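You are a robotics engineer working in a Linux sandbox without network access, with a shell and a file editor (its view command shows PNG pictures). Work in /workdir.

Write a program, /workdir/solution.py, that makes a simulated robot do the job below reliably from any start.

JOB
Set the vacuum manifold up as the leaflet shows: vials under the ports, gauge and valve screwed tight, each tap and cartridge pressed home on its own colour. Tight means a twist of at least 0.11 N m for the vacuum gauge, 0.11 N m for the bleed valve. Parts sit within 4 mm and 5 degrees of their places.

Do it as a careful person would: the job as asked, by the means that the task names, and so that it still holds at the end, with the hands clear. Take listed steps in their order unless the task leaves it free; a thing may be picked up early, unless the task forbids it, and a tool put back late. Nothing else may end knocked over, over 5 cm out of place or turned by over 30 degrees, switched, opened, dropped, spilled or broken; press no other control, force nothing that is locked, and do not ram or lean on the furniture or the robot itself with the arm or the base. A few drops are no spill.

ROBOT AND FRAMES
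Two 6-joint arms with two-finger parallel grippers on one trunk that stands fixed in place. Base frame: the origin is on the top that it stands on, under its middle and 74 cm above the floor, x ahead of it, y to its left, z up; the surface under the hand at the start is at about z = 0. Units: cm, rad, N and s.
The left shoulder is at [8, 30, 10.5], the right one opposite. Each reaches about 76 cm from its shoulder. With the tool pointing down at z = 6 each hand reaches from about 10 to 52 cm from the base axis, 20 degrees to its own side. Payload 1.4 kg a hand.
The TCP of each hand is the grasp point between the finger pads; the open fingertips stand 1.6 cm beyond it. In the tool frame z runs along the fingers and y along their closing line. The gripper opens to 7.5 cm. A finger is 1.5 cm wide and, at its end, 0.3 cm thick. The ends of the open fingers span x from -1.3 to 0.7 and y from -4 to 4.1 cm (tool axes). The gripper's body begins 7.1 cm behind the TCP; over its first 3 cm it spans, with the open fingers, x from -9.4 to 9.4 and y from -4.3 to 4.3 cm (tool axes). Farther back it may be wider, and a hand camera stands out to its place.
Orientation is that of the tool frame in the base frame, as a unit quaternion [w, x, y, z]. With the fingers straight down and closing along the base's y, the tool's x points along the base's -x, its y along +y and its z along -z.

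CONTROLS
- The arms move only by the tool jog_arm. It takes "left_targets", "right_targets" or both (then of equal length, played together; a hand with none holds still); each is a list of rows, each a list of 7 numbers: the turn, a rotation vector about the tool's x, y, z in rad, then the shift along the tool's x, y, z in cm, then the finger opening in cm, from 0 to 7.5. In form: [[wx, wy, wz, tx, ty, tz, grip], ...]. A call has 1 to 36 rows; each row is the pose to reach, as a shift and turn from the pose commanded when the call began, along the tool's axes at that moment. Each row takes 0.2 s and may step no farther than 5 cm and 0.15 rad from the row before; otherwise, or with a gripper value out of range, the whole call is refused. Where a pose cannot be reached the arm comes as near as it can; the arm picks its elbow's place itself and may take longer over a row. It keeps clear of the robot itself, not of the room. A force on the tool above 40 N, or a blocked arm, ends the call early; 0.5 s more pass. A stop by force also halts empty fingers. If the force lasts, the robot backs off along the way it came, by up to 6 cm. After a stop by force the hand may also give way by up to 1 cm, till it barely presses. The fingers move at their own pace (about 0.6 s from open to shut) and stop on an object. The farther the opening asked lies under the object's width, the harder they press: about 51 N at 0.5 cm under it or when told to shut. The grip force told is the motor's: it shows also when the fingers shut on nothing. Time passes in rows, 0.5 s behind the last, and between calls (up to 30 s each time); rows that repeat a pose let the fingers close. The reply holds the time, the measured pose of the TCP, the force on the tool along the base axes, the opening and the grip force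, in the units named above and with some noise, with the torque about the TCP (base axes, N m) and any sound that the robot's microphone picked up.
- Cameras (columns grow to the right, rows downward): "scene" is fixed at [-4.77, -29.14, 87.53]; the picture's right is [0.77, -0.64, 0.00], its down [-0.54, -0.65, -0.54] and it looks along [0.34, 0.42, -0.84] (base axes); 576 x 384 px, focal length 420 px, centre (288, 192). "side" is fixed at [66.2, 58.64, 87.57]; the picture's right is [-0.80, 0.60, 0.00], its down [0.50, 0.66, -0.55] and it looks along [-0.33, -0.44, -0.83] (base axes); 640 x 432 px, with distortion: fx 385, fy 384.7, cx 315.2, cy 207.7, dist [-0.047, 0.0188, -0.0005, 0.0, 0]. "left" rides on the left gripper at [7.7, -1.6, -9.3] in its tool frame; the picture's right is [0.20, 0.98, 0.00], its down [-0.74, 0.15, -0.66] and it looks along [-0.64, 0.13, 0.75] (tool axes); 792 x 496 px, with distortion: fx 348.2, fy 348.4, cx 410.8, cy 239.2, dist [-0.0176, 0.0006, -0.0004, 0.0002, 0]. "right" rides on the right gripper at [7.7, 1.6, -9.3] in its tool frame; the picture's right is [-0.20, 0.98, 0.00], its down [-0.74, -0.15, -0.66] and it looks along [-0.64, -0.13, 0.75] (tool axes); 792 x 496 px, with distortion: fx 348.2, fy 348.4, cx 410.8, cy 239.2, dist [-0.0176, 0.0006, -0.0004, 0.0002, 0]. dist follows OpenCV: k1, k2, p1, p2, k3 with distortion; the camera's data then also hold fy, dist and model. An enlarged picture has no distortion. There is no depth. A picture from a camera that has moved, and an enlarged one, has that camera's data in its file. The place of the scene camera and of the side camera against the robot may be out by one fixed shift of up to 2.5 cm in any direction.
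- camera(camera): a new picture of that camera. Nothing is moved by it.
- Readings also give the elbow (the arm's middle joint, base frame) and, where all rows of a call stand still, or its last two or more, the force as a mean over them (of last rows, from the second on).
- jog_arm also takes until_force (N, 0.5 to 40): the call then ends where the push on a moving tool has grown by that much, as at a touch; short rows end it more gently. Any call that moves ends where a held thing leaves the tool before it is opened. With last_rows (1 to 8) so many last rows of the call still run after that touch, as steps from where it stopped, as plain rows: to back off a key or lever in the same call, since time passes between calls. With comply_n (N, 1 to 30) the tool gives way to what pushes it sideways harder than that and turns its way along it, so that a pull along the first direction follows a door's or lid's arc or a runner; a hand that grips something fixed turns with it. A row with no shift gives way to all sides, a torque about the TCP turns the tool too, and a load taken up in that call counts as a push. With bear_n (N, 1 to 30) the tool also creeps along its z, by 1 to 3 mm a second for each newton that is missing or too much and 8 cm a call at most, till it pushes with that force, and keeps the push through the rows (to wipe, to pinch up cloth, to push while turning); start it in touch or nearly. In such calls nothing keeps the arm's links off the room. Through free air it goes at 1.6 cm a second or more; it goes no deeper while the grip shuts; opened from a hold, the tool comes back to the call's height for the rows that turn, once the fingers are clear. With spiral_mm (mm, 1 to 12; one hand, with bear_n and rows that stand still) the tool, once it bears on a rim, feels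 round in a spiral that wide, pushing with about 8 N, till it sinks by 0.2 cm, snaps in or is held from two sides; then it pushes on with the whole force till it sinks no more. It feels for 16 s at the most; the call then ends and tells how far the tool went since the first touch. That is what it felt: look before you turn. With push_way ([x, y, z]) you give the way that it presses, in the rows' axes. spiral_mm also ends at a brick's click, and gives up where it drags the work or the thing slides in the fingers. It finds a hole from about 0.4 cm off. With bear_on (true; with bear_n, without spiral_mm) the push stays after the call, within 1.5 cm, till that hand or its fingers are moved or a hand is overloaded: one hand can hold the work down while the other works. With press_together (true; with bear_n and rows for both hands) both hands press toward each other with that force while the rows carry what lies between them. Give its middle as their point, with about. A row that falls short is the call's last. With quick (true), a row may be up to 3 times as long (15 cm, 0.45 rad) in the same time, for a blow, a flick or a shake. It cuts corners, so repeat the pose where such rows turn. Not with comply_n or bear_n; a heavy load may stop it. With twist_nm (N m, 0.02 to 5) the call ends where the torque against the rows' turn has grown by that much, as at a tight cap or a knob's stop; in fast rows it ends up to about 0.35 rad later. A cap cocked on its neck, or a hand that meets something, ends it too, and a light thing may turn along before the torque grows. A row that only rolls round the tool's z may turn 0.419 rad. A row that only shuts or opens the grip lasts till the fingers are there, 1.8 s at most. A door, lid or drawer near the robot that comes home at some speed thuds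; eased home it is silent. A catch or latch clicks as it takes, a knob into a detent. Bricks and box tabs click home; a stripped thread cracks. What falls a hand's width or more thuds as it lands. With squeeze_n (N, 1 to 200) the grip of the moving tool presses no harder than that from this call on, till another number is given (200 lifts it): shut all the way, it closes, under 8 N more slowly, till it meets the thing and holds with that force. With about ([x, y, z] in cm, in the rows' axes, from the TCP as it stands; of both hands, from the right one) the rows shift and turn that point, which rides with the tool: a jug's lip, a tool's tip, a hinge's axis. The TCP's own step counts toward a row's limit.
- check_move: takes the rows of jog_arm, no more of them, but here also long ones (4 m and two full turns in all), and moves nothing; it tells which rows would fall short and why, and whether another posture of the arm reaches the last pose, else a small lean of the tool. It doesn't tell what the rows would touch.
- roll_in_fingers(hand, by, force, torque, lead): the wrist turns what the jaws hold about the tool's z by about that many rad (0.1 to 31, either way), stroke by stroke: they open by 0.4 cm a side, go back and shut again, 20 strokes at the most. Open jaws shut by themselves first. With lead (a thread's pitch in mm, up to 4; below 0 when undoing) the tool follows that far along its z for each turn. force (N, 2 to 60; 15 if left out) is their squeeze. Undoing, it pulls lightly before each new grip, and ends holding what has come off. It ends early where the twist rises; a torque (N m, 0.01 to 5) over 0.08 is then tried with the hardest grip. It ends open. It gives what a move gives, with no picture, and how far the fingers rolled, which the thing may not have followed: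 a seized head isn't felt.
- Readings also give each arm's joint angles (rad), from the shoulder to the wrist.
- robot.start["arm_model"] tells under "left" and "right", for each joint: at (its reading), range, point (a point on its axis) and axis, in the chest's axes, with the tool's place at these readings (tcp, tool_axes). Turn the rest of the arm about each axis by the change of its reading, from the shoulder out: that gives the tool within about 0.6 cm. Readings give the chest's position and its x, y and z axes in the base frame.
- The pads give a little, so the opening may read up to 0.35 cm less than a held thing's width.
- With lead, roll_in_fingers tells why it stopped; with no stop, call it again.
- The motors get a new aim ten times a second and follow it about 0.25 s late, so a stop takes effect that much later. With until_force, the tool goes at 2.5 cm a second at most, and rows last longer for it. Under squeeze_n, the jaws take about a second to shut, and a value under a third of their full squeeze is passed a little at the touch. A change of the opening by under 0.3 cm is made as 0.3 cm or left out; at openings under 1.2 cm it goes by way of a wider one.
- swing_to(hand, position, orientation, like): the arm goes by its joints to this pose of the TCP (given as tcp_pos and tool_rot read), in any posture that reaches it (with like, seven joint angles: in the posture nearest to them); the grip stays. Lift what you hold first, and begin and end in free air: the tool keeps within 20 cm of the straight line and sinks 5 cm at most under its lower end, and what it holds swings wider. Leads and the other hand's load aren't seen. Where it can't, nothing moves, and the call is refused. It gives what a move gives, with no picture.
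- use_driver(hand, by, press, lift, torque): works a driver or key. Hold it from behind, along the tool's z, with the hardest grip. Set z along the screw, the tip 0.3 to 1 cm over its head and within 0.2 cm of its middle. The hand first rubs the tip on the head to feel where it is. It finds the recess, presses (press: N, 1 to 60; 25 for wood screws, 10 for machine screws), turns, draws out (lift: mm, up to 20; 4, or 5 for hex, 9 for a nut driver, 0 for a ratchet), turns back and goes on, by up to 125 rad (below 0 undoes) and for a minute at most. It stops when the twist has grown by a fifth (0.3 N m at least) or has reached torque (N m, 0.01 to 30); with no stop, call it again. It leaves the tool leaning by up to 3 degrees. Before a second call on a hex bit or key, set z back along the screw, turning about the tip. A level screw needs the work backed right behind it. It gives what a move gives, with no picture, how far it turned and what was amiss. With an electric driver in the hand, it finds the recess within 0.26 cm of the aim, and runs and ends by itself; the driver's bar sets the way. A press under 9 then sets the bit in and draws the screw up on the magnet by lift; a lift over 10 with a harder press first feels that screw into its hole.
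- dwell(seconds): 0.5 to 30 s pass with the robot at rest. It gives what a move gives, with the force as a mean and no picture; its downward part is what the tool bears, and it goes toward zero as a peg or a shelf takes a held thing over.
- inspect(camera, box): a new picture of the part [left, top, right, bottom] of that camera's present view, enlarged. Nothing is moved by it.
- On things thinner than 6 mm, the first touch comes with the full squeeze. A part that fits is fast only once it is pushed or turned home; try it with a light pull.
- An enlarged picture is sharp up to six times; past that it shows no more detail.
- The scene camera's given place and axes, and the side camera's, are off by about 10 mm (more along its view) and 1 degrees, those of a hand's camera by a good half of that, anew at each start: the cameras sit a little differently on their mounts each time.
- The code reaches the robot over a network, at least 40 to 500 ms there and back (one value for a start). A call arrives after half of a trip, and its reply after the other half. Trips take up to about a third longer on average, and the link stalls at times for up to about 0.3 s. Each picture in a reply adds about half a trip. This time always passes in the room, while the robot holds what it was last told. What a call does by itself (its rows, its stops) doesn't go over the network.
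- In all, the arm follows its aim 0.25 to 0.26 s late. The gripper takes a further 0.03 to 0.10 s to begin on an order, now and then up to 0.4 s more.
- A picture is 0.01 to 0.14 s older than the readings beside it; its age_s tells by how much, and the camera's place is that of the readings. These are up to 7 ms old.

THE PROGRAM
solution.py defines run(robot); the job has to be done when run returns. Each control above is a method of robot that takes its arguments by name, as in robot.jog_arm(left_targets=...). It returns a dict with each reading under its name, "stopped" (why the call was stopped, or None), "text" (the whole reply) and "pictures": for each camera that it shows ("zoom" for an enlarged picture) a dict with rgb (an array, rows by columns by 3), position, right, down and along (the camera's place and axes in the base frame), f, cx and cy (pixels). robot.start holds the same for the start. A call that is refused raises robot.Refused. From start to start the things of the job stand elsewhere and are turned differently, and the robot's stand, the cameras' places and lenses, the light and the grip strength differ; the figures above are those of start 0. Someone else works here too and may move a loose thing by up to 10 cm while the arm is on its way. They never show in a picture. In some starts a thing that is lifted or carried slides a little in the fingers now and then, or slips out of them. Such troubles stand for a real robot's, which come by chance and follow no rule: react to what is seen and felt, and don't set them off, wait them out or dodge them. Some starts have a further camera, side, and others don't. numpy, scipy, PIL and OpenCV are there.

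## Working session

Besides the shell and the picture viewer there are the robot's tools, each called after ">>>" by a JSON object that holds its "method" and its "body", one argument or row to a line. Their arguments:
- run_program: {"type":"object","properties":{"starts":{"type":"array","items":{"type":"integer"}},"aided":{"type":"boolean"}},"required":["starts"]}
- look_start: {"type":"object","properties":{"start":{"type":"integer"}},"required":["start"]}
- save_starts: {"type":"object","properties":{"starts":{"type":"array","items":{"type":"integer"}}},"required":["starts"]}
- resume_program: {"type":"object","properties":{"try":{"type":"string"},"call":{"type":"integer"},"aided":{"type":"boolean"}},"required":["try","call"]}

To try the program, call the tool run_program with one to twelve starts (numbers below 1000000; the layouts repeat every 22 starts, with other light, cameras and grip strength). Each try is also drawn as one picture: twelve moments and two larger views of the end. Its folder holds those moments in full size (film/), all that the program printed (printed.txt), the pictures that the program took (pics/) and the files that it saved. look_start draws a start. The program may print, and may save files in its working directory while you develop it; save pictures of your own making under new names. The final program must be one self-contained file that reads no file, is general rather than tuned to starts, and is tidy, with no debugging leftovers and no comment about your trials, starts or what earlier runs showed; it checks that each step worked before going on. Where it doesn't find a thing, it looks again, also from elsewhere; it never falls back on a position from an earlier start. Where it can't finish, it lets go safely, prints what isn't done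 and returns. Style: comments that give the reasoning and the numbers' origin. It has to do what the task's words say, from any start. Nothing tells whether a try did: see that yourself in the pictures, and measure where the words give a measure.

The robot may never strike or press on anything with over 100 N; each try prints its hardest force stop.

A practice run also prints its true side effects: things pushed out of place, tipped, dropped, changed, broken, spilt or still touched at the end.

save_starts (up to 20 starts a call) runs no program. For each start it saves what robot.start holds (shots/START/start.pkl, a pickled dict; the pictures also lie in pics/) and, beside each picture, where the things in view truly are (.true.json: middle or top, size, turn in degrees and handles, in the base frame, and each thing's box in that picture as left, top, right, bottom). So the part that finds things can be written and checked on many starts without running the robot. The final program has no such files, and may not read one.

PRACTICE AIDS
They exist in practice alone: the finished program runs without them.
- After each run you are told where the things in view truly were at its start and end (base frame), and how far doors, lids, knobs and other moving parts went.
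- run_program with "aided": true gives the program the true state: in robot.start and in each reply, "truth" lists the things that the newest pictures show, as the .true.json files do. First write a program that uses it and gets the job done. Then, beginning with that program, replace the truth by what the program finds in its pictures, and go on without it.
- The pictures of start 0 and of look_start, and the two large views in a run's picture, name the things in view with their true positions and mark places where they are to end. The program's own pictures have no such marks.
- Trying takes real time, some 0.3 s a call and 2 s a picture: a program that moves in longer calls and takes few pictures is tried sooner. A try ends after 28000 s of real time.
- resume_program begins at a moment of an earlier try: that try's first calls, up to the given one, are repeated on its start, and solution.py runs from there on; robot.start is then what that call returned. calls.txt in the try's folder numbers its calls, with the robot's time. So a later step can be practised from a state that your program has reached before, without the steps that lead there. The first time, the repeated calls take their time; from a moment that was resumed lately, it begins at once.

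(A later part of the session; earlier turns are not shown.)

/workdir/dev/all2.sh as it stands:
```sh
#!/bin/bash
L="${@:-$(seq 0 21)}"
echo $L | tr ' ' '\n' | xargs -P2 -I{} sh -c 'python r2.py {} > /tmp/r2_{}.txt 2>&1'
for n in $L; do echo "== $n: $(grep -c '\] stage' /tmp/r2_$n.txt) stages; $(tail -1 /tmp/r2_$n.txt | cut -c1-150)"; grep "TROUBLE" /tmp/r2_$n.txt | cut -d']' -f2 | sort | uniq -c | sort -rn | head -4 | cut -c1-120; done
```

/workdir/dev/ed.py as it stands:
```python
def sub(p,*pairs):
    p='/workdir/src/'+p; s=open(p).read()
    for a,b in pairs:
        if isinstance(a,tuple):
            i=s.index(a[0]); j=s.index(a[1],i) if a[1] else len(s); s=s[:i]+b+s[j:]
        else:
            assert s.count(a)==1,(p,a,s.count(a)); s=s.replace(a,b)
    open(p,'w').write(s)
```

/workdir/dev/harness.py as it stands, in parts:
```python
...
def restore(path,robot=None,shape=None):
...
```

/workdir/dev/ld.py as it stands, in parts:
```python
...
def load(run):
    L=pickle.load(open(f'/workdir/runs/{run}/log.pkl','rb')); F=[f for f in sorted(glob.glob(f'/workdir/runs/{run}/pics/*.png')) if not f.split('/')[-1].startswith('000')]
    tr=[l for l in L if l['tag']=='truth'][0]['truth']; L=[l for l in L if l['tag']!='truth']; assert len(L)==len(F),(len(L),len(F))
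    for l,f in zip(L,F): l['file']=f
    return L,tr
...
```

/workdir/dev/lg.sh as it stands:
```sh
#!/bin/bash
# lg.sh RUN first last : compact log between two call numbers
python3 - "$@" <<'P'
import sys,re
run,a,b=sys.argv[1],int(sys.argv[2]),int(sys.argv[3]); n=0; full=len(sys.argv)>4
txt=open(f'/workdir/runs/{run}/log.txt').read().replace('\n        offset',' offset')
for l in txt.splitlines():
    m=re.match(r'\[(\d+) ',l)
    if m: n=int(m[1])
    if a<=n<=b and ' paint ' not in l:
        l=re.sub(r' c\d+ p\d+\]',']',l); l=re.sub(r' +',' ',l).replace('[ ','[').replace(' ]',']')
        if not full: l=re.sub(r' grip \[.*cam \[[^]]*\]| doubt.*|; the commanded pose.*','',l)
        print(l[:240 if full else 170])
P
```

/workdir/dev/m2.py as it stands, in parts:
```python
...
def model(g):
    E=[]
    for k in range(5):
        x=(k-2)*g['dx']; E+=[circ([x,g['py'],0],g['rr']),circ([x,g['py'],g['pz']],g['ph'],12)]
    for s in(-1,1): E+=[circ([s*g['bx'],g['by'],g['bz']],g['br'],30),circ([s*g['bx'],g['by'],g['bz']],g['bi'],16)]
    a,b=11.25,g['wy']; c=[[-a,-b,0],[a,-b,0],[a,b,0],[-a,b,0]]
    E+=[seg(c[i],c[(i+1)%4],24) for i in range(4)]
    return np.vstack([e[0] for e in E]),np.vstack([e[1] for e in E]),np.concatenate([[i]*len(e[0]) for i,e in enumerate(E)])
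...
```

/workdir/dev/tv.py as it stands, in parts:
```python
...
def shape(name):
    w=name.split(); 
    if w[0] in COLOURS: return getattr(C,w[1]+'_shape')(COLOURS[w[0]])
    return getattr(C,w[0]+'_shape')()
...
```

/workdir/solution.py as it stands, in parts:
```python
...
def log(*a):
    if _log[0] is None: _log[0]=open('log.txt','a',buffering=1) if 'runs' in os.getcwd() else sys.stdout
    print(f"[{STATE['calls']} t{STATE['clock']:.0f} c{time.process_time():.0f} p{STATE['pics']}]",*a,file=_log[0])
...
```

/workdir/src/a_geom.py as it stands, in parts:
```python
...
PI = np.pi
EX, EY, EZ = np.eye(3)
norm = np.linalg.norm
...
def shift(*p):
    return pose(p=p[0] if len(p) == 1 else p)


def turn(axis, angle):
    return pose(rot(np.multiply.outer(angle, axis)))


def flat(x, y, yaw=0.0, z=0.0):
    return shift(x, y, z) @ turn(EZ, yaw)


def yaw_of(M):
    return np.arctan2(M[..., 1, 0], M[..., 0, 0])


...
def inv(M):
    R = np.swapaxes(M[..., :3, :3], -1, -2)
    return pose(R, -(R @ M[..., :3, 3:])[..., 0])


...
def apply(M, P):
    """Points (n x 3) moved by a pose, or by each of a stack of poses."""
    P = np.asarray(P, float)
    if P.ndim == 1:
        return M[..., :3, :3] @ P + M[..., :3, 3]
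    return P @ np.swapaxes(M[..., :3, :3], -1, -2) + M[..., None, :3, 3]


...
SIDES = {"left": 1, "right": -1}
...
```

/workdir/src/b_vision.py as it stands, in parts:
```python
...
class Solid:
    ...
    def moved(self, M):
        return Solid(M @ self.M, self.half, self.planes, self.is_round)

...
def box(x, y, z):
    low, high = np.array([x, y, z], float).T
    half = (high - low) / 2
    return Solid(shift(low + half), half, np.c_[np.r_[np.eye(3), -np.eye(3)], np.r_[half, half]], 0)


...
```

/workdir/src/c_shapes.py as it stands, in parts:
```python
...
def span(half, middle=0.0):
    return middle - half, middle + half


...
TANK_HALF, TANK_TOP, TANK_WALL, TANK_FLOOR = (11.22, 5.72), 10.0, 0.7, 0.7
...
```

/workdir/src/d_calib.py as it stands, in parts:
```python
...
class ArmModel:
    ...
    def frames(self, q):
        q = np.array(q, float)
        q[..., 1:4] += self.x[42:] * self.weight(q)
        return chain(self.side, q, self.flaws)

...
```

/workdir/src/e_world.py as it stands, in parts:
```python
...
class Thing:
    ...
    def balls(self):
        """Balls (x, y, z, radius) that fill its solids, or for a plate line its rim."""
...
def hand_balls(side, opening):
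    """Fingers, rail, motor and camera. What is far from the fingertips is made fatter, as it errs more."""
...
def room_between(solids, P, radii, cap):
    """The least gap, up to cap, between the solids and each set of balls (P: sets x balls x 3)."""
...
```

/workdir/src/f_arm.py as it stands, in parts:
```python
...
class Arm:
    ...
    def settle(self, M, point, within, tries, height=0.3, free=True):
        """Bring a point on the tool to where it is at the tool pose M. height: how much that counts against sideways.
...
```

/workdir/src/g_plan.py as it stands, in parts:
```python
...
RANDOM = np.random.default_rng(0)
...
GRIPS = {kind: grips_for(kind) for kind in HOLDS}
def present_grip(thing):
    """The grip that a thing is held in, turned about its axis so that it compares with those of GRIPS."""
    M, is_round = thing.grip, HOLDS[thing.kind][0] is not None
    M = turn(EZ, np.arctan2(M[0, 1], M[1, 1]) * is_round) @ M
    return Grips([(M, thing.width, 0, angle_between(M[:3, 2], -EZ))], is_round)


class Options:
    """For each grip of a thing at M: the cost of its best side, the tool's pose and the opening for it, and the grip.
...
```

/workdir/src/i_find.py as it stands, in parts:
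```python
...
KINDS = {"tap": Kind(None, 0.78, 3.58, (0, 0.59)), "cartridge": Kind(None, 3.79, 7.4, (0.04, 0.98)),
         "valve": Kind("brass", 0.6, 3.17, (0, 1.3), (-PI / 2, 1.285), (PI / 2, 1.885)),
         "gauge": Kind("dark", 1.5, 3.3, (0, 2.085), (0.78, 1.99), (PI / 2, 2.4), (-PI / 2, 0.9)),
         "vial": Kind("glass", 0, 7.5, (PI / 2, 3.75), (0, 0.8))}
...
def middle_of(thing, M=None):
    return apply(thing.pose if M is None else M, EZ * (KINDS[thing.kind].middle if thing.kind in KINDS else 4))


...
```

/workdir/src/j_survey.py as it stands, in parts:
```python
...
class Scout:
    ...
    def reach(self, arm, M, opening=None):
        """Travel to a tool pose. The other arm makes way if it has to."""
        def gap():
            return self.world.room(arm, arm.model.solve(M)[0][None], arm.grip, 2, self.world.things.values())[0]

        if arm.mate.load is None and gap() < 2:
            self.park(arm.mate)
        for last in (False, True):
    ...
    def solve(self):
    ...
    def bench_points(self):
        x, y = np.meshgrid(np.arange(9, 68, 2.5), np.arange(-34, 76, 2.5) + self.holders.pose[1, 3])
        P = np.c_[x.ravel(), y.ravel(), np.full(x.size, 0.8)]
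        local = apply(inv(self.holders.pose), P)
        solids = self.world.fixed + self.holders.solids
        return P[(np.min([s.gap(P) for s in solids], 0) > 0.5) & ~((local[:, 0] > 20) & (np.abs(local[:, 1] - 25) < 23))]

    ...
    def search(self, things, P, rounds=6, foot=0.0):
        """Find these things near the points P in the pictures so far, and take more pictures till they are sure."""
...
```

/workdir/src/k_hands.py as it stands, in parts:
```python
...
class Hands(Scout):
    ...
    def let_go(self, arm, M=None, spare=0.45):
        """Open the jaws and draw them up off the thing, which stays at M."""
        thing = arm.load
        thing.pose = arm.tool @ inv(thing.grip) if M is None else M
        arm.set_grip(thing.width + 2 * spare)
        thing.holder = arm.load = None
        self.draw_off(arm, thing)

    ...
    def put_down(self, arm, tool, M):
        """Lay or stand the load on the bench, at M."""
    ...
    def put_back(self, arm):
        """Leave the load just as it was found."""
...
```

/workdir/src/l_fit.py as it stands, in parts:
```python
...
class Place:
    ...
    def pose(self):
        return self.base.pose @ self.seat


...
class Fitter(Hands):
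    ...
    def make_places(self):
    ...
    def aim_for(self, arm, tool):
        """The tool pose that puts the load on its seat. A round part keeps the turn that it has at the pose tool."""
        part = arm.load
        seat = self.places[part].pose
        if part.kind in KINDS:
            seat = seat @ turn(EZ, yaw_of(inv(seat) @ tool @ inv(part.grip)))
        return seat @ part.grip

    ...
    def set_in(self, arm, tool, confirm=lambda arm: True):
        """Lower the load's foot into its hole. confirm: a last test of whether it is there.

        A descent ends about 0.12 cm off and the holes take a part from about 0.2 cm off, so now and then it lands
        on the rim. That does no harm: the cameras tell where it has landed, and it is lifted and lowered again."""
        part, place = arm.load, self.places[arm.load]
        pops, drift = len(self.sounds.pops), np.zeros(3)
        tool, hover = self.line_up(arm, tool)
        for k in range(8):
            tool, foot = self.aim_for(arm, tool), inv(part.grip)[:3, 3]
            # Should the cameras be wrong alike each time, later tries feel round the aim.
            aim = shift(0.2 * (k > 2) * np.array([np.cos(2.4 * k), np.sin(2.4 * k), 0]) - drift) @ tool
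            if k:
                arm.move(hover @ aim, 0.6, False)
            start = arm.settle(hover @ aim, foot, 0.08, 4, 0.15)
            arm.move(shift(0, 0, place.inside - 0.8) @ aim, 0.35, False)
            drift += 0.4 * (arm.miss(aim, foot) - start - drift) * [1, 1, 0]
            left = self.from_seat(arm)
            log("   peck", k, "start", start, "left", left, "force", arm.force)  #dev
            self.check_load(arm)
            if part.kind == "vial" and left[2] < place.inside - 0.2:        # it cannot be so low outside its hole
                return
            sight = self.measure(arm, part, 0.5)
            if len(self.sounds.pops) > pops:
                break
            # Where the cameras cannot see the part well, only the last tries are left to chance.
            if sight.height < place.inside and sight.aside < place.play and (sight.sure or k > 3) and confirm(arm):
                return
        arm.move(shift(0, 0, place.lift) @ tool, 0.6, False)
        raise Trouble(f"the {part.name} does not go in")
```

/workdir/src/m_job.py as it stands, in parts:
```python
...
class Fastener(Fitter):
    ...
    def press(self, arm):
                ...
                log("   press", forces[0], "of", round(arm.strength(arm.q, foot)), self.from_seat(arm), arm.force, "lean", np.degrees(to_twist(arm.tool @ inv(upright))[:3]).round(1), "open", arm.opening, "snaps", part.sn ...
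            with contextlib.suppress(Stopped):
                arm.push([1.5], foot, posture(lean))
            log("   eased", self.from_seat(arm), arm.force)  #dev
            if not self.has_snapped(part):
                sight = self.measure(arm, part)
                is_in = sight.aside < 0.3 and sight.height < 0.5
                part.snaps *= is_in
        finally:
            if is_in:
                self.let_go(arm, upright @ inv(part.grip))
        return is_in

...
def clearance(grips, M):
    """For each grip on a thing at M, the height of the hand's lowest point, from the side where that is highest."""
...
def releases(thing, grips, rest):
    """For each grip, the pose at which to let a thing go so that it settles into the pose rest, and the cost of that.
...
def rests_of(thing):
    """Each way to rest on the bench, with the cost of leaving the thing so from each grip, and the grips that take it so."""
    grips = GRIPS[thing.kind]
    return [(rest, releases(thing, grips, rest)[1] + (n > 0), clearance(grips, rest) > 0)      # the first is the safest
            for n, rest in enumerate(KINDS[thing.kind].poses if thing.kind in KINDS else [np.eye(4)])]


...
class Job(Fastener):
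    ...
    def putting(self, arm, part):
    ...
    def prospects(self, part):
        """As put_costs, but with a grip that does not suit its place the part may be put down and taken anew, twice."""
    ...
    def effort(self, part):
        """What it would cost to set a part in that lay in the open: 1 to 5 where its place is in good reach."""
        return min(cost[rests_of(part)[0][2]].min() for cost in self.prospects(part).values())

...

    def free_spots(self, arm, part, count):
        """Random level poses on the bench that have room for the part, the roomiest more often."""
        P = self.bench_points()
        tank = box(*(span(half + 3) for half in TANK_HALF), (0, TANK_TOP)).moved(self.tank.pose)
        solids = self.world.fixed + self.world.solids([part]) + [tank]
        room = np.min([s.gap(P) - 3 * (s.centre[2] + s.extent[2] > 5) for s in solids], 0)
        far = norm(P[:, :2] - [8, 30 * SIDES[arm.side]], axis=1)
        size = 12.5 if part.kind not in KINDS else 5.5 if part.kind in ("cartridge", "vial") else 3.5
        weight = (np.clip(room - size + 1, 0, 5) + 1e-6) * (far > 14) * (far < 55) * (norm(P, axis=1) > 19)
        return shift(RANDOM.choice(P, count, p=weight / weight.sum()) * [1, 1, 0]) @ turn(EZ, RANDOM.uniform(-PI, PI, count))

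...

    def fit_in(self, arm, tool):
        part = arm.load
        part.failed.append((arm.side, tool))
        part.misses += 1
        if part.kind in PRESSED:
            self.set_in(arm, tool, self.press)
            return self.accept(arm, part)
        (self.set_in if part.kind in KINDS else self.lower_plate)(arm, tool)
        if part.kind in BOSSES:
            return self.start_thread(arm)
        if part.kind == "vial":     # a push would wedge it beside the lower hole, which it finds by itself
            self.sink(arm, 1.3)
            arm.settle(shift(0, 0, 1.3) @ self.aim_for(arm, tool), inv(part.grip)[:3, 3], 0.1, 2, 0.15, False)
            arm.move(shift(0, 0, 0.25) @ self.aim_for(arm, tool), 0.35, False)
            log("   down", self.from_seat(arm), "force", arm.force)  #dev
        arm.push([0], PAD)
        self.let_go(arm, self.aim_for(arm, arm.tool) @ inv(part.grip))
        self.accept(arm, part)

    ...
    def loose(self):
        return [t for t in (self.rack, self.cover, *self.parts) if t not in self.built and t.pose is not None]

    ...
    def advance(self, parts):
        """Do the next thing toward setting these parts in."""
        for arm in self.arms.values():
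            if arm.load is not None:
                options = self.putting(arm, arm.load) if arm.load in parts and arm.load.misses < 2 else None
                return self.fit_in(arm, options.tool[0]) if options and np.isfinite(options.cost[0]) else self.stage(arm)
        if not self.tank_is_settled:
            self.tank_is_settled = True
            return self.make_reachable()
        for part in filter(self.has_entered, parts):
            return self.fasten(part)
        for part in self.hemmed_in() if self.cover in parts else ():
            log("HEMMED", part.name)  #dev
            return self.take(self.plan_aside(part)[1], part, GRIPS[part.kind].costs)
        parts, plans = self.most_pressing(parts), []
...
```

```bash
cd /workdir/dev; cat > t8.py <<'E'
from harness import *
from m_job import *
rows=pickle.load(open('/tmp/rows.pkl','rb'))
S=restore('/workdir/runs/016_start58/s909.pkl')
out={}
for side in SIDES:
    R=[r for r in rows if r[2]==side and abs(r[3][4])>0.8]
    Q=np.array([r[3] for r in R]); T=np.abs([r[4] for r in R]); bad=np.array([r[0]=='016_start58' and abs(r[4])>1.2 for r in R]); ok=(T<0.3)&np.array([r[0]!='016_start58' for r in R])
    F=S.arms[side].model.frames(Q); el,wr=F[2][:,:3,3],F[3][:,:3,3]
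    for p in itertools.product((4,6,8,10),(2,),(-15,-13,-11)):
        P=apply(F[-1],np.array([[p[0],-p[1]*SIDES[side]*p[0]/9,p[2]]]))[:,0]
        t=np.clip(((P-el)*(wr-el)).sum(1)/((wr-el)**2).sum(1),0,1); d=norm(P-el-t[:,None]*(wr-el),axis=1)
        out.setdefault(p,[]).append((d[bad].mean().round(1) if bad.any() else None,np.sort(d[ok])[[0,20,100]].round(1)))
for p,v in out.items(): print(p,v)
E
python t8.py
```

```text
(4, 2, -15) [(np.float64(4.1), array([3. , 3.2, 3.8])), (None, array([2.7, 3.1, 4.8]))]
(4, 2, -13) [(np.float64(6.0), array([5. , 5.2, 5.7])), (None, array([4.6, 5. , 6.7]))]
(4, 2, -11) [(np.float64(8.0), array([7. , 7.2, 7.7])), (None, array([6.6, 7. , 8.6]))]
(6, 2, -15) [(np.float64(5.0), array([3.3, 3.5, 4.6])), (None, array([3.1, 4.1, 5.6]))]
(6, 2, -13) [(np.float64(6.7), array([5.2, 5.5, 6.3])), (None, array([5.1, 5.7, 7.3]))]
(6, 2, -11) [(np.float64(8.6), array([7.2, 7.4, 8.2])), (None, array([7.1, 7.4, 9.1]))]
(8, 2, -15) [(np.float64(6.1), array([3.4, 4.3, 5.8])), (None, array([3.6, 5.6, 6.6]))]
(8, 2, -13) [(np.float64(7.7), array([5.4, 5.9, 7.3])), (None, array([5.4, 6.9, 8.2]))]
(8, 2, -11) [(np.float64(9.4), array([7.4, 7.8, 9. ])), (None, array([7.3, 8.5, 9.8]))]
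(10, 2, -15) [(np.float64(7.3), array([3.9, 5.3, 7.3])), (None, array([4.7, 6.4, 7.9]))]
(10, 2, -13) [(np.float64(8.7), array([5.7, 6.9, 8.5])), (None, array([6.2, 8.2, 9.3]))]
(10, 2, -11) [(np.float64(10.3), array([7.6, 8.5, 9.9])), (None, array([ 7.9,  9.7, 10.8]))]
```

```bash
cd /workdir; python3 - <<'E'
import re,glob,numpy as np
for f in sorted(glob.glob('runs/01[56]_*/log.txt')):
    v=[]
    for l in open(f):
        m=re.search(r'\[(\d+) .*peck (\d) start \[([^\]]*)\]',l)
        if m:
            s=np.array(m[3].split(),float); v.append((round(float(np.hypot(*s[:2])),2),int(m[1]),int(m[2])))
    print(f[5:16],len(v),[x for x in v if x[0]>0.17][:12])
E
dev/lg.sh 016_start58 905 1030 | grep -v measure | cut -c1-130 | tail -22
```

```text
015_start44 67 [(0.19, 370, 7), (0.18, 523, 0), (0.21, 554, 4), (0.18, 562, 5), (0.19, 655, 7)]
015_start46 50 [(0.19, 166, 1), (0.67, 224, 0), (1.0, 232, 1), (0.87, 240, 2), (0.39, 248, 3), (0.3, 256, 4), (0.23, 264, 5), (0.61, 272, 6), (0.45, 280, 7), (0.23, 488, 0), (0.25, 663, 2)]
015_start47 44 [(0.2, 317, 1), (0.79, 640, 3), (0.93, 657, 1)]
015_start48 73 []
015_start49 83 [(0.19, 233, 0), (0.21, 270, 1)]
015_start50 56 [(0.26, 393, 3), (0.85, 494, 7), (0.41, 528, 4), (0.54, 541, 6), (0.29, 549, 7), (0.27, 616, 5), (0.2, 737, 5), (0.18, 751, 7)]
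015_start51 58 [(0.19, 186, 0), (0.2, 250, 1)]
015_start52 67 [(1.02, 289, 0), (0.86, 297, 1), (0.49, 305, 2), (1.08, 313, 3), (1.03, 321, 4), (0.94, 329, 5), (1.13, 337, 6), (1.0, 345, 7)]
015_start53 0 []
015_start54 16 []
015_start55 54 [(0.33, 251, 0), (0.2, 267, 2), (0.24, 487, 7), (0.19, 706, 1)]
016_start56 23 [(0.21, 186, 1), (0.46, 197, 2), (0.18, 207, 3), (0.7, 570, 1), (0.72, 734, 4), (0.96, 746, 5), (0.7, 758, 6), (1.02, 770, 7)]
016_start57 4 [(0.18, 158, 0)]
016_start58 35 [(0.78, 826, 0), (0.62, 838, 1), (0.5, 850, 2), (0.65, 862, 3), (0.47, 873, 4), (0.61, 885, 5), (0.63, 897, 6), (0.27, 906, 7), (0.35, 925, 0), (0.5, 935, 1), (0.45, 947, 2), (0.34, 959, 3)]
016_start59 25 [(0.28, 131, 0), (0.31, 211, 0)]
016_start60 22 [(0.27, 262, 0)]
016_start61 21 [(0.18, 645, 0)]
016_start62 17 [(0.22, 463, 2)]
016_start63 18 [(0.31, 546, 0)]
016_start64 20 []
016_start65 4 []
016_start66 18 [(0.21, 577, 0)]
[906 t1659] peck 7 start [-0.09 0.25 0.05] left [-0.18 0.11 1.06] force [-13.9 -1.7 2.9]
[909 t1662] TROUBLE the blue cartridge does not go in
[910 t1664] post right stays 418 76 worth 1.26 far 27 up 0.24
[925 t1676] peck 0 start [0.03 0.35 -0.11] left [0. 0.5 0.56] force [-8.6 -1.3 1.2]
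[935 t1686] peck 1 start [-0.03 0.5 0.05] left [0.02 0.71 0.49] force [-10.2 -0.1 1.9]
[947 t1698] peck 2 start [-0.06 0.45 -0.37] left [0.03 0.27 1.38] force [-9.5 -0.8 4.5]
[959 t1710] peck 3 start [-0.04 0.34 -0.38] left [0.14 0.45 1.4] force [-11. -1.4 4.3]
[967 t1718] peck 4 start [0.03 0.24 -0.08] left [-0.17 0.11 1.] force [-5.9 -0.2 4.5]
[979 t1730] peck 5 start [0.01 0.47 -0.13] left [0.08 0.21 1.4] force [-9.3 -2.3 4.5]
[990 t1741] peck 6 start [-0.08 0.44 -0.36] left [-0.06 0.39 0.86] force [-11.6 -1.6 2.1]
[1000 t1751] peck 7 start [-0.08 0.54 -0.26] left [-0.1 0.11 1.15] force [-9.5 -2.4 2.5]
[1003 t1753] TROUBLE the blue cartridge does not go in
[1003 t1753] stage blue cartridge 8 cost 4.2 [24. 47.47 0.98] slope 0.04
[1006 t1765] in hand 0.89 99 [-0.1 -0.4 -0. -0.21 0.02 0.1] opening 1.43
[1009 t1770] PLAN blue cartridge 2.6
[1012 t1776] take blue cartridge left slant 42 width 1.6 open 3.4 askew 0 score 0.69 108 moved [0.06 0.19 -0.07] at [24. 47.47 0.9
[1017 t1783] close on [0.19 0.04 -0.08] [0.05 0.03 -0.05] spare 0.9
[1018 t1785] opening 1.35 want 1.6
[1020 t1786] in hand 0.81 48 [0.1 1.8 0.1 -0.05 0. 0.14] opening 1.35
[1022 t1797] post right stays 457 63 worth 0.51 far 27 up 0.23
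[1029 t1802] peck 0 start [0.03 -0.02 0.1] left [0.23 -0.06 0.76] force [-1.2 1.3 6.8]
```

```bash
cd /workdir/src; cat > /tmp/e1.py <<'E'
import sys; sys.path.insert(0,'/workdir/dev')
from ed import sub
sub('l_fit.py',
("        pops, drift = len(self.sounds.pops), np.zeros(3)\n","        pops, drift, hindered = len(self.sounds.pops), np.zeros(3), 0\n"),
("""            start = arm.settle(hover @ aim, foot, 0.08, 4, 0.15)
""","""            start = arm.settle(hover @ aim, foot, 0.08, 4, 0.15)
            if norm(start[:2]) > 0.4:       # a free arm gets nearer than that: if it fails twice, this grip will not do
                hindered += 1
                log("   hindered", start, arm.force)  #dev
                if hindered < 2:
                    continue
                part.misses += 1
                break
"""))
sub('j_survey.py',
("""        def gap():
            return self.world.room(arm, arm.model.solve(M)[0][None], arm.grip, 2, self.world.things.values())[0]
""","""        def gap():
            Q, things = arm.model.solve(M)[0][None], list(self.world.things.values())
            now, parked = (self.world.room(arm, Q, opening or arm.grip, 2, but)[0] for but in (things, things + [arm.mate]))
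            return now if now < parked else 2
"""))
sub('m_job.py',
("""        finally:
            self.let_go(arm)

    def best_stroke""","""        finally:        # the readings are off while the arm twists, but the thread is known to be in its boss
            self.let_go(arm, shift(0, 0, 0.35) @ self.aim_for(arm, arm.tool) @ inv(arm.load.grip))

    def best_stroke"""),
(("    def free_spots(self","    def fit_in("),
'''    def free_spots(self, part, rest, arms, count):
        """Random level poses on the bench that have room for the part: in reach of these arms, the roomiest more often."""
        P = self.bench_points()
        tank = box(*(span(half + 3) for half in TANK_HALF), (0, TANK_TOP)).moved(self.tank.pose)
        solids = self.world.fixed + self.world.solids([part]) + [tank]
        room = np.min([s.gap(P) - 3 * (s.centre[2] + s.extent[2] > 5) for s in solids], 0)
        size = 12.5 if part.kind not in KINDS else 5.5 if part.kind in ("cartridge", "vial") else 3.5
        weight = (np.clip(room - size + 1, 0, 4) + 0.4 * (room > 0.3 * size) + 1e-6) * (norm(P, axis=1) > 19)
        for arm in arms:
            far = norm(P[:, :2] - [8, 30 * SIDES[arm.side]], axis=1)
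            weight *= np.interp(far, [13, 15, 48, 60], [0.01, 1, 1, 0.01])
        P = RANDOM.choice(P, count, p=weight / weight.sum()) + RANDOM.uniform(-1, 1, (count, 3))
        spots = shift(P * [1, 1, 0]) @ turn(EZ, RANDOM.uniform(-PI, PI, count))
        gap = room_between(solids, apply(spots @ rest, part.balls[:, :3]), part.balls[:, 3], 2)
        return spots[gap > min(0.9 * gap.max(), 1.5)]

    def stage(self, arm):
        """Put the load down where one of the hands can take it in a better grip."""
        part, found = arm.load, []
        part.regrips += 1
        later = self.prospects(part)
        for n, (rest, _, takes) in enumerate(rests_of(part)):
            (released,), (risk,) = releases(part, present_grip(part), rest)
            leasts = {each: cost[takes].min(initial=np.inf) for each, cost in later.items()}
            least, costs = min(leasts.values()), []
            if risk + (n > 0) + least + 2 >= min((f[0] for f in found), default=np.inf):
                continue
            for spot in self.free_spots(part, rest, {arm, min(leasts, key=lambda each: leasts[each] - 2 * (each is arm))}, 400):
                down = Options(self.world, arm, part, spot @ released, False, 3)
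                if np.isfinite(down.cost[0]):
                    again = min((Options(self.world, each, part, spot @ rest, True, 4, takes & (cost < least + 4)).cost + cost).min()
                                for each, cost in later.items())
                    costs.append(down.cost[0] + min(again, least + 10) + 0.02 * norm(spot[:3, 3] - arm.tool[:3, 3]))
                    found.append((costs[-1] + risk + (n > 0), down.tool[0], spot @ rest))
                    good = np.sum(np.array(costs) < least + 6)
                    if good >= 8 or len(costs) >= (40 if good else 120):
                        break
        if not found:
            return self.put_back(arm)
        cost, tool, M = min(found, key=lambda f: f[0])
        log("stage", part.name, len(found), "cost", round(cost, 1), middle_of(part, M), "slope", round(M[2, 2], 2))  #dev
        self.put_down(arm, tool, M)

    def go_on_with(self, arm, is_due):
        """Set the load in, unless it is not its turn, has missed twice, or is held much worse than it could be."""
        part = arm.load
        if is_due and part.misses < 2:
            options = self.putting(arm, part)
            cost = options.cost[0]
            if cost < 6 or cost < self.effort(part) + 5 + 3 * part.regrips:
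                return self.fit_in(arm, options.tool[0])
        self.stage(arm)

'''),
("""                options = self.putting(arm, arm.load) if arm.load in parts and arm.load.misses < 2 else None
                return self.fit_in(arm, options.tool[0]) if options and np.isfinite(options.cost[0]) else self.stage(arm)
""","""                return self.go_on_with(arm, arm.load in parts)
"""))
E
python /tmp/e1.py; cd ../dev; dev=1; grep -n "stage\|PLAN yellow\|TROUBLE" ../runs/016_start60/log.txt | cut -c1-140 | tail -22; ls ../runs/016_start60/s*.pkl | tr '\n' ' ' | sed 's#../runs/016_start60/##g'
```

```text
504:[986 t1899 c199 p252] PLAN yellow cartridge 11.6
510:[996 t1913 c200 p254] stage yellow cartridge 40 cost 13.7 [ 56.5  -16.7    0.98] slope 0.04
512:[1001 t1923 c200 p255] PLAN yellow cartridge 14.6
518:[1010 t1937 c201 p257] stage yellow cartridge 40 cost 13.8 [ 56.5  -14.2    0.98] slope 0.04
520:[1015 t1947 c201 p258] PLAN yellow cartridge 17.6
526:[1023 t1960 c202 p260] stage yellow cartridge 40 cost 13.8 [ 59.   -16.7    0.98] slope 0.04
528:[1028 t1971 c202 p261] PLAN yellow cartridge 20.7
534:[1037 t1984 c203 p263] stage yellow cartridge 40 cost 13.8 [ 59.   -16.7    0.98] slope 0.04
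536:[1042 t1993 c203 p264] PLAN yellow cartridge 23.7
542:[1053 t2008 c204 p266] stage yellow cartridge 40 cost 13.8 [ 59.   -19.2    0.98] slope 0.04
544:[1058 t2022 c204 p267] PLAN yellow cartridge 26.6
550:[1066 t2034 c205 p269] stage yellow cartridge 40 cost 13.8 [ 59.   -26.7    0.98] slope 0.04
552:[1071 t2047 c205 p270] PLAN yellow cartridge 29.6
558:[1080 t2061 c205 p272] stage yellow cartridge 40 cost 13.7 [ 59.   -29.2    0.98] slope 0.04
560:[1085 t2071 c206 p273] PLAN yellow cartridge 32.6
566:[1094 t2084 c206 p275] stage yellow cartridge 40 cost 13.7 [ 56.5  -29.2    0.98] slope 0.04
568:[1099 t2094 c207 p276] PLAN yellow cartridge 35.6
574:[1111 t2110 c207 p278] stage yellow cartridge 40 cost 13.8 [ 56.5  -29.2    0.98] slope 0.04
576:[1116 t2120 c207 p279] PLAN yellow cartridge 38.6
582:[1126 t2134 c208 p281] stage yellow cartridge 40 cost 13.7 [ 56.5  -29.2    0.98] slope 0.04
584:[1131 t2144 c208 p282] PLAN yellow cartridge 41.6
591:[1147 t2166 c209 p284] stage yellow cartridge 40 cost 13.8 [ 56.5  -29.2    0.98] slope 0.04
s1001.pkl s1010.pkl s1015.pkl s1023.pkl s1028.pkl s1037.pkl s1042.pkl s1053.pkl s1058.pkl s1066.pkl s1071.pkl s1080.pkl s1085.pkl s1094.pkl s1099.pkl s1111.pkl s1116.pkl s1126.pkl s1131.pkl s1147.pkl s116.pkl s124.pkl s147.pkl s155.pkl s180.pkl s190.pkl s242.pkl s251.pkl s270.pkl s280.pkl s285.pkl s296.pkl s315.pkl s323.pkl s338.pkl s346.pkl s360.pkl s435.pkl s443.pkl s456.pkl s540.pkl s554.pkl s580.pkl s593.pkl s618.pkl s625.pkl s631.pkl s641.pkl s667.pkl s685.pkl s710.pkl s722.pkl s727.pkl s737.pkl s75.pkl s754.pkl s761.pkl s774.pkl s779.pkl s788.pkl s812.pkl s823.pkl s842.pkl s85.pkl s854.pkl s872.pkl s879.pkl s90.pkl s905.pkl s914.pkl s921.pkl s934.pkl s956.pkl s981.pkl s986.pkl s99.pkl s996.pkl survey.pkl 
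```

```bash
cd /workdir/dev; cat > t8.py <<'E'
from harness import *
from m_job import *
for run,c in (('016_start60',956),('016_start60',981),('016_start60',996)):
    S=restore(f'/workdir/runs/{run}/s{c}.pkl'); S.make_places()
    for a in S.arms.values():
        if a.load is not None:
            S.put_down=lambda *x:0; S.put_back=lambda *x:print('back')
            print(c,a.side,a.load.name,a.load.regrips,S.putting(a,a.load).cost if S.places[a.load].base in S.built else None,S.effort(a.load)); t=time.time(); S.stage(a); print(round(time.time()-t,1))
E
python t8.py; ./all2.sh
```

```text
981 right yellow cartridge 0 [inf] 2.8636968232821665
[0 t0 c1 p0] stage yellow cartridge 67 cost 13.9 [ 61.99 -21.12   0.98] slope 0.04
0.6
996 right yellow cartridge 1 [inf] 2.8636968232821665
[0 t0 c2 p0] stage yellow cartridge 120 cost 13.9 [ 61.44 -25.82   0.98] slope 0.04
0.8
== 0: 17 stages; [663 t1094 c41 p198] END []
== 1: 8 stages; [568 t967 c33 p169] END []
== 2: 4 stages; [502 t844 c27 p157] END []
== 3: 4 stages; [515 t879 c26 p159] END []
== 4: 5 stages; [516 t846 c26 p162] END []
== 5: 5 stages; [504 t834 c27 p160] END []
== 6: 8 stages; [555 t962 c26 p170] END []
== 7: 5 stages; [500 t851 c23 p158] END []
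== 8: 8 stages; [550 t933 c24 p167] END []
== 9: 5 stages; [497 t834 c23 p158] END []
== 10: 9 stages; [566 t960 c38 p170] END []
== 11: 12 stages; [343 t565 c14 p95] END ['valve', 'red tap', 'yellow tap', 'green tap', 'blue tap', 'purple tap', 'red cartridge', 'yellow cartridge', 'green cartridge
== 12: 13 stages; [359 t597 c14 p96] END ['valve', 'red tap', 'yellow tap', 'green tap', 'blue tap', 'purple tap', 'red cartridge', 'yellow cartridge', 'green cartridge
== 13: 9 stages; [554 t964 c28 p170] END []
== 14: 6 stages; [535 t891 c23 p169] END []
== 15: 5 stages; [520 t877 c25 p160] END []
== 16: 9 stages; [570 t1015 c35 p170] END []
== 17: 11 stages; [600 t1037 c32 p178] END []
== 18: 8 stages; [558 t1005 c32 p169] END []
== 19: 9 stages; [571 t1003 c33 p170] END []
== 20: 6 stages; [531 t920 c29 p161] END []
== 21: 4 stages; [475 t749 c23 p155] END []
```

```bash
cd /workdir/dev; cat > t8.py <<'E'
from harness import *
from m_job import *
S=restore(f'/workdir/runs/016_start60/s981.pkl'); S.make_places(); arm=S.arms['right']; part=arm.load
print('tank',S.tank.pose[:2,3],np.degrees(yaw_of(S.tank.pose)),'holders',S.holders.pose[:2,3],[(t.name,t.pose[:2,3].round()) for t in S.loose()])
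part.regrips=1; later=S.prospects(part); rest,_,takes=rests_of(part)[0]
for a,c in later.items(): k=np.argsort(np.where(takes,c,99))[:6]; print(a.side,c[k],np.degrees(GRIPS[part.kind].slants[k]).round())
print('grip slant',np.degrees(present_grip(part).slants),part.grip.round(2))
(released,),(risk,)=releases(part,present_grip(part),rest); print(risk)
least=min(c[takes].min() for c in later.values())
for x in np.arange(10,50,4):
    row=''
    for y in np.arange(30,-31,-4):
        best=[99,99,99]
        for yaw in np.arange(12)*PI/6:
            spot=flat(x,y,yaw)
            d=Options(S.world,arm,part,spot@released,False,3).cost[0]
            ag=min((Options(S.world,e,part,spot@rest,True,4,takes&(c<least+4)).cost+c).min() for e,c in later.items() if e is not arm)
            best=np.minimum(best,[d,ag,d+ag])
        row+=' %2d/%2d/%2d'%tuple(best)
    print(x,row.replace('99','..'))
E
python t8.py; grep -v "measure\|offset\|post\|close on\|opening\|paint" /tmp/r2_12.txt | sed -n '/SET cover/,$p' | cut -c1-150| head -16;  grep EFFORT /tmp/r2_1[12].txt /tmp/r2_18.txt /tmp/r2_0.txt
```

```text
tank [26.85 14.63] -112.66841280783312 holders [ 38.46 -12.7 ] [('yellow cartridge', array([ 52., -16.]))]
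left [2.86 3.07 4.31 4.47 4.58 5.44] [55. 55. 55. 55. 60. 60.]
right [ 7.32  8.51 10.17 10.86 10.86 10.86] [55. 60. 60. 42. 48. 42.]
grip slant [121.04] [[ 0.01  1.   -0.    0.03]
 [-0.52  0.   -0.86  0.78]
 [-0.86  0.01  0.52  2.48]
 [ 0.    0.    0.    1.  ]]
0.0
10  ../../.. ../../.. ../../.. ../../.. ../../.. ../../..  0/../..  0/../..  0/../..  0/../..  0/../..  0/../.. ../../.. ../../.. ../../.. ../../..
14  ../../.. ../../.. ../../.. ../../.. ../../.. ../../.. ../../..  0/../..  0/../..  0/../..  0/../..  0/../..  0/../.. ../../.. ../../.. ../../..
18  ../../.. ../../.. ../../.. ../../.. ../../.. ../../.. ../../..  0/../..  0/../..  0/../..  0/../..  0/../..  0/../..  0/../..  1/../.. ../../..
22  ../../.. ../../.. ../../.. ../../.. ../../.. ../../.. ../../.. ../../..  0/../..  0/../..  0/../..  0/../..  0/../..  0/../..  0/../..  0/../..
26  ../../.. ../../.. ../../.. ../../.. ../../.. ../../.. ../../.. ../../..  0/../..  0/../..  0/../..  0/../..  0/../..  0/../..  0/../..  0/../..
30  ../../.. ../../.. ../../.. ../../.. ../../.. ../../.. ../../..  2/../.. ../../.. ../../.. ../../.. ../../.. ../../..  1/../..  0/../..  0/../..
34  ../../.. ../../.. ../../.. ../../.. ../../.. ../../..  0/../..  1/../..  1/../..  1/../..  1/../..  1/../..  1/../..  0/../..  0/../..  0/../..
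38  ../../.. ../../.. ../../.. ../../..  0/../..  0/../..  0/../..  0/../..  1/../..  1/../..  1/../..  1/../..  2/../..  1/../..  0/../..  0/../..
42  ../../.. ../../.. ../../.. ../../..  0/../..  0/../..  0/../..  2/../.. ../../.. ../../.. ../../.. ../../.. ../../..  3/../..  0/../..  0/../..
46  ../../.. ../../.. ../../.. ../../.. ../../.. ../../..  0/../..  0/../..  2/../..  1/../..  1/../..  1/../..  0/../..  0/../..  0/../..  0/../..
[170 t268 c7 p54] SET cover
[170 t268 c7 p54] PLAN gauge 1.6
[173 t277 c7 p55] take gauge left slant 30 width 4.17 open 6.0 askew 0 score 0.9 100 moved [0. 0. 0.] at [35.03 35.2   2.37]
[188 t302 c7 p58]    peck 0 start [-0.02 -0.01  0.02] left [ 0.04  0.07 -0.31] force [-0.7  0.1 -0.6]
[191 t306 c7 p60]    turned 1.7000000000000002 [ 0.03 -0.06 -1.08] [-0.7  0.1 -0.6]
[193 t308 c7 p60]    strokes left 3.12 0.0
[196 t319 c8 p60] SET gauge
[196 t319 c8 p60] PLAN valve 25.5
[198 t324 c8 p61] take valve left slant 135 width 2.64 open 4.4 askew 0 score 0.9 100 moved [0. 0. 0.] at [55.36 45.15  1.21]
[204 t332 c8 p62] stage valve 8 cost 29.4 [49.58 46.56  1.3 ] slope 0.0
[209 t339 c8 p63] PLAN valve 28.5
[212 t344 c8 p64] take valve left slant 105 width 2.64 open 4.4 askew 0 score 0.9 100 moved [0. 0. 0.] at [49.58 46.56  1.3 ]
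[217 t350 c9 p65] stage valve 8 cost 32.5 [39.71 42.16  1.3 ] slope 0.0
[222 t359 c9 p66] PLAN valve 31.5
[225 t363 c9 p67] take valve left slant 90 width 2.64 open 4.4 askew 0 score 0.9 100 moved [0. 0. 0.] at [39.71 42.16  1.3 ]
[230 t369 c9 p68] stage valve 8 cost 35.4 [40.99 41.76  1.3 ] slope 0.0
/tmp/r2_11.txt:[2 t0 c2 p0] EFFORT 24.7 []
/tmp/r2_12.txt:[2 t0 c2 p0] EFFORT 6.9 []
/tmp/r2_18.txt:[2 t0 c1 p0] EFFORT 3.5 []
/tmp/r2_0.txt:[2 t0 c2 p0] EFFORT 9.5 []
```

```bash
cd /workdir/dev; cat > t8.py <<'E'
from harness import *
from m_job import *
S=restore(f'/workdir/runs/016_start60/s981.pkl'); S.make_places(); arm=S.arms['right']; part=arm.load; L=arm.mate
part.regrips=1; later=S.prospects(part); rest,_,takes=rests_of(part)[0]; G=GRIPS[part.kind]
c=later[L]; k=np.argsort(np.where(takes,c,99))[:12]; print(c[k],np.degrees(G.slants[k]).round(),clearance(G,rest)[k],G.poses[k][:,2,0].round(2),G.poses[k][:,2,3].round(1))
for x,y in ((40,30),(44,10),(30,35),(42,6)):
  for yaw in np.arange(4)*PI/2:
    o=Options(S.world,L,part,flat(x,y,yaw)@rest,True,4); print(x,y,np.isfinite(o.cost).sum(),o.cost[k].round(1))
print(rest.round(2), part.failed)
E
python t8.py
```

```text
[2.86 3.07 4.31 4.47 4.58 5.44 6.82 7.73 7.92 8.85 8.97 9.43] [55. 55. 55. 55. 60. 60. 55. 61. 61. 61. 61. 68.] [0.18 0.33 0.29 0.14 0.36 0.69 0.25 0.34 0.49 0.3  0.45 0.35] [-0.82 -0.82 -0.82 -0.82 -0.87 -0.87 -0.82 -0.87 -0.87 -0.87 -0.87 -0.93] [6.4 6.4 5.4 5.4 6.9 6.9 4.4 6.3 6.3 5.3 5.3 6.2]
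40 30 29 [inf inf inf inf inf inf inf inf inf inf inf inf]
40 30 109 [inf inf inf inf inf inf inf inf inf inf 0.8 inf]
40 30 36 [inf inf inf inf inf inf inf inf inf inf inf inf]
40 30 132 [inf inf inf inf inf inf inf inf inf inf inf inf]
44 10 0 [inf inf inf inf inf inf inf inf inf inf inf inf]
44 10 6 [inf inf inf inf inf inf inf inf inf inf inf inf]
44 10 1 [inf inf inf inf inf inf inf inf inf inf inf inf]
44 10 0 [inf inf inf inf inf inf inf inf inf inf inf inf]
30 35 57 [inf inf inf inf inf inf inf inf inf inf 1.5 inf]
30 35 51 [inf inf inf inf inf inf inf inf inf inf 0.8 inf]
30 35 87 [inf inf inf inf inf inf inf inf inf inf inf inf]
30 35 67 [inf inf inf inf inf inf inf inf inf inf inf inf]
42 6 0 [inf inf inf inf inf inf inf inf inf inf inf inf]
42 6 47 [inf inf inf inf inf inf inf inf inf inf inf inf]
42 6 1 [inf inf inf inf inf inf inf inf inf inf inf inf]
42 6 14 [inf inf inf inf inf inf inf inf inf inf inf inf]
[[ 0.04  0.    1.   -5.59]
 [ 0.    1.    0.    0.  ]
 [-1.    0.    0.04  0.76]
 [ 0.    0.    0.    1.  ]] []
```

```bash
cd /workdir/dev; cat > t8.py <<'E'
from harness import *
from m_job import *
S=restore(f'/workdir/runs/016_start60/s981.pkl'); S.make_places(); arm=S.arms['right']; part=arm.load; L=arm.mate
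for part in (S.cartridges[1],S.taps[1],S.vials[0],*S.fittings):
  G=GRIPS[part.kind]; rest=rests_of(part)[0][0]
  fits=[]
  for M,w in zip(G.poses,G.widths):
    balls=hand_balls('left',round(w,1)); fits.append(room_between(part.shape.solids,apply(G.turns@M,balls[:,:3]),balls[:,3],.1).max())
  fits=np.array(fits); print(part.name,len(fits),(fits<=-.1).sum(),[(round(np.degrees(s)),round(M[2,3],1),round(f,2)) for s,M,f in zip(G.slants,G.poses,fits) if f<=-.1][:14])
part=S.cartridges[1]; G=GRIPS[part.kind]; rest=rests_of(part)[0][0]
part.regrips=1; later=S.prospects(part); rest,_,takes=rests_of(part)[0]
c=later[L]; k=np.argsort(np.where(takes,c,99))[:7]
for n in k:
  for yaw in np.arange(4)*PI/2:
    M=flat(40,30,yaw)@rest; level=np.arctan2(M[2,1],M[2,0]); T=M@turn(EZ,level)@G.poses[n]
    Q,r=L.model.solve(T[None],2); print(n,round(yaw,1),T[:3,2].round(2),T[:3,0].round(2),Q.round(2),r.round(2),S.world.room(L,Q,2.4,.8,[part,*S.arms.values()]))
  if n==k[1]: break
E
python t8.py
```

```text
yellow cartridge 220 45 [(60, np.float64(0.4), np.float64(-0.33)), (60, np.float64(0.4), np.float64(-0.14)), (75, np.float64(0.2), np.float64(-0.17)), (60, np.float64(6.8), np.float64(-0.11)), (42, np.float64(3.5), np.float64(-0.22)), (42, np.float64(4.5), np.float64(-0.23)), (42, np.float64(5.5), np.float64(-0.24)), (42, np.float64(6.5), np.float64(-0.22)), (42, np.float64(3.5), np.float64(-0.24)), (42, np.float64(4.5), np.float64(-0.22)), (42, np.float64(5.5), np.float64(-0.24)), (42, np.float64(6.5), np.float64(-0.21)), (48, np.float64(3.5), np.float64(-0.23)), (48, np.float64(4.5), np.float64(-0.24))]
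yellow tap 158 10 [(60, np.float64(0.4), np.float64(-0.11)), (60, np.float64(0.4), np.float64(-0.11)), (60, np.float64(0.6), np.float64(-0.39)), (60, np.float64(0.6), np.float64(-0.37)), (75, np.float64(0.4), np.float64(-0.29)), (75, np.float64(0.4), np.float64(-0.23)), (90, np.float64(0.2), np.float64(-0.16)), (90, np.float64(0.2), np.float64(-0.16)), (105, np.float64(-0.1), np.float64(-0.1)), (105, np.float64(-0.1), np.float64(-0.1))]
vial 1 176 0 []
gauge 84 14 [(60, np.float64(1.1), np.float64(-0.63)), (60, np.float64(1.1), np.float64(-0.4)), (75, np.float64(0.9), np.float64(-0.38)), (75, np.float64(0.9), np.float64(-0.24)), (60, np.float64(1.3), np.float64(-0.95)), (60, np.float64(1.3), np.float64(-0.95)), (75, np.float64(1.1), np.float64(-0.95)), (75, np.float64(1.1), np.float64(-0.86)), (90, np.float64(0.8), np.float64(-0.95)), (90, np.float64(0.8), np.float64(-0.66)), (105, np.float64(0.6), np.float64(-0.64)), (105, np.float64(0.6), np.float64(-0.37)), (120, np.float64(0.4), np.float64(-0.3)), (120, np.float64(0.4), np.float64(-0.18))]
valve 84 11 [(60, np.float64(1.1), np.float64(-0.44)), (60, np.float64(1.1), np.float64(-0.23)), (75, np.float64(0.9), np.float64(-0.23)), (60, np.float64(1.3), np.float64(-0.57)), (60, np.float64(1.3), np.float64(-0.56)), (75, np.float64(1.1), np.float64(-0.57)), (75, np.float64(1.1), np.float64(-0.49)), (90, np.float64(0.8), np.float64(-0.52)), (90, np.float64(0.8), np.float64(-0.4)), (105, np.float64(0.6), np.float64(-0.32)), (105, np.float64(0.6), np.float64(-0.16))]
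129 0.0 [-0.54 -0.   -0.84] [-0.84  0.    0.54] [[-0.    1.17  0.68  1.84 -0.04  0.05]] [-0.3] (array([-1.96]), array([0.28]))
129 1.6 [ 0.   -0.54 -0.84] [-0.   -0.84  0.54] [[ 0.37  0.55  1.76  1.03  0.48 -1.09]] [0.51] (array([0.8]), array([0.28]))
129 3.1 [ 0.54  0.   -0.84] [ 0.84 -0.    0.54] [[-0.02 -0.17  2.71  0.   -0.05 -3.1 ]] [-1.04] (array([-1.77]), array([0.29]))
129 4.7 [ 0.    0.54 -0.84] [0.   0.84 0.54] [[-0.38  0.56  1.74  1.04 -0.57  1.18]] [0.49] (array([-1.44]), array([0.28]))
133 0.0 [-0.54 -0.   -0.84] [-0.84  0.    0.54] [[-0.    1.17  0.67  1.84 -0.04  0.05]] [-0.31] (array([-2.05]), array([0.43]))
133 1.6 [ 0.   -0.54 -0.84] [-0.   -0.84  0.54] [[ 0.37  0.55  1.76  1.03  0.48 -1.09]] [0.51] (array([0.8]), array([0.43]))
133 3.1 [ 0.54  0.   -0.84] [ 0.84 -0.    0.54] [[-0.02 -0.18  2.71  0.01 -0.05 -3.1 ]] [-1.04] (array([-1.68]), array([0.44]))
133 4.7 [ 0.    0.54 -0.84] [0.   0.84 0.54] [[-0.38  0.56  1.74  1.05 -0.57  1.18]] [0.49] (array([-1.38]), array([0.43]))
```

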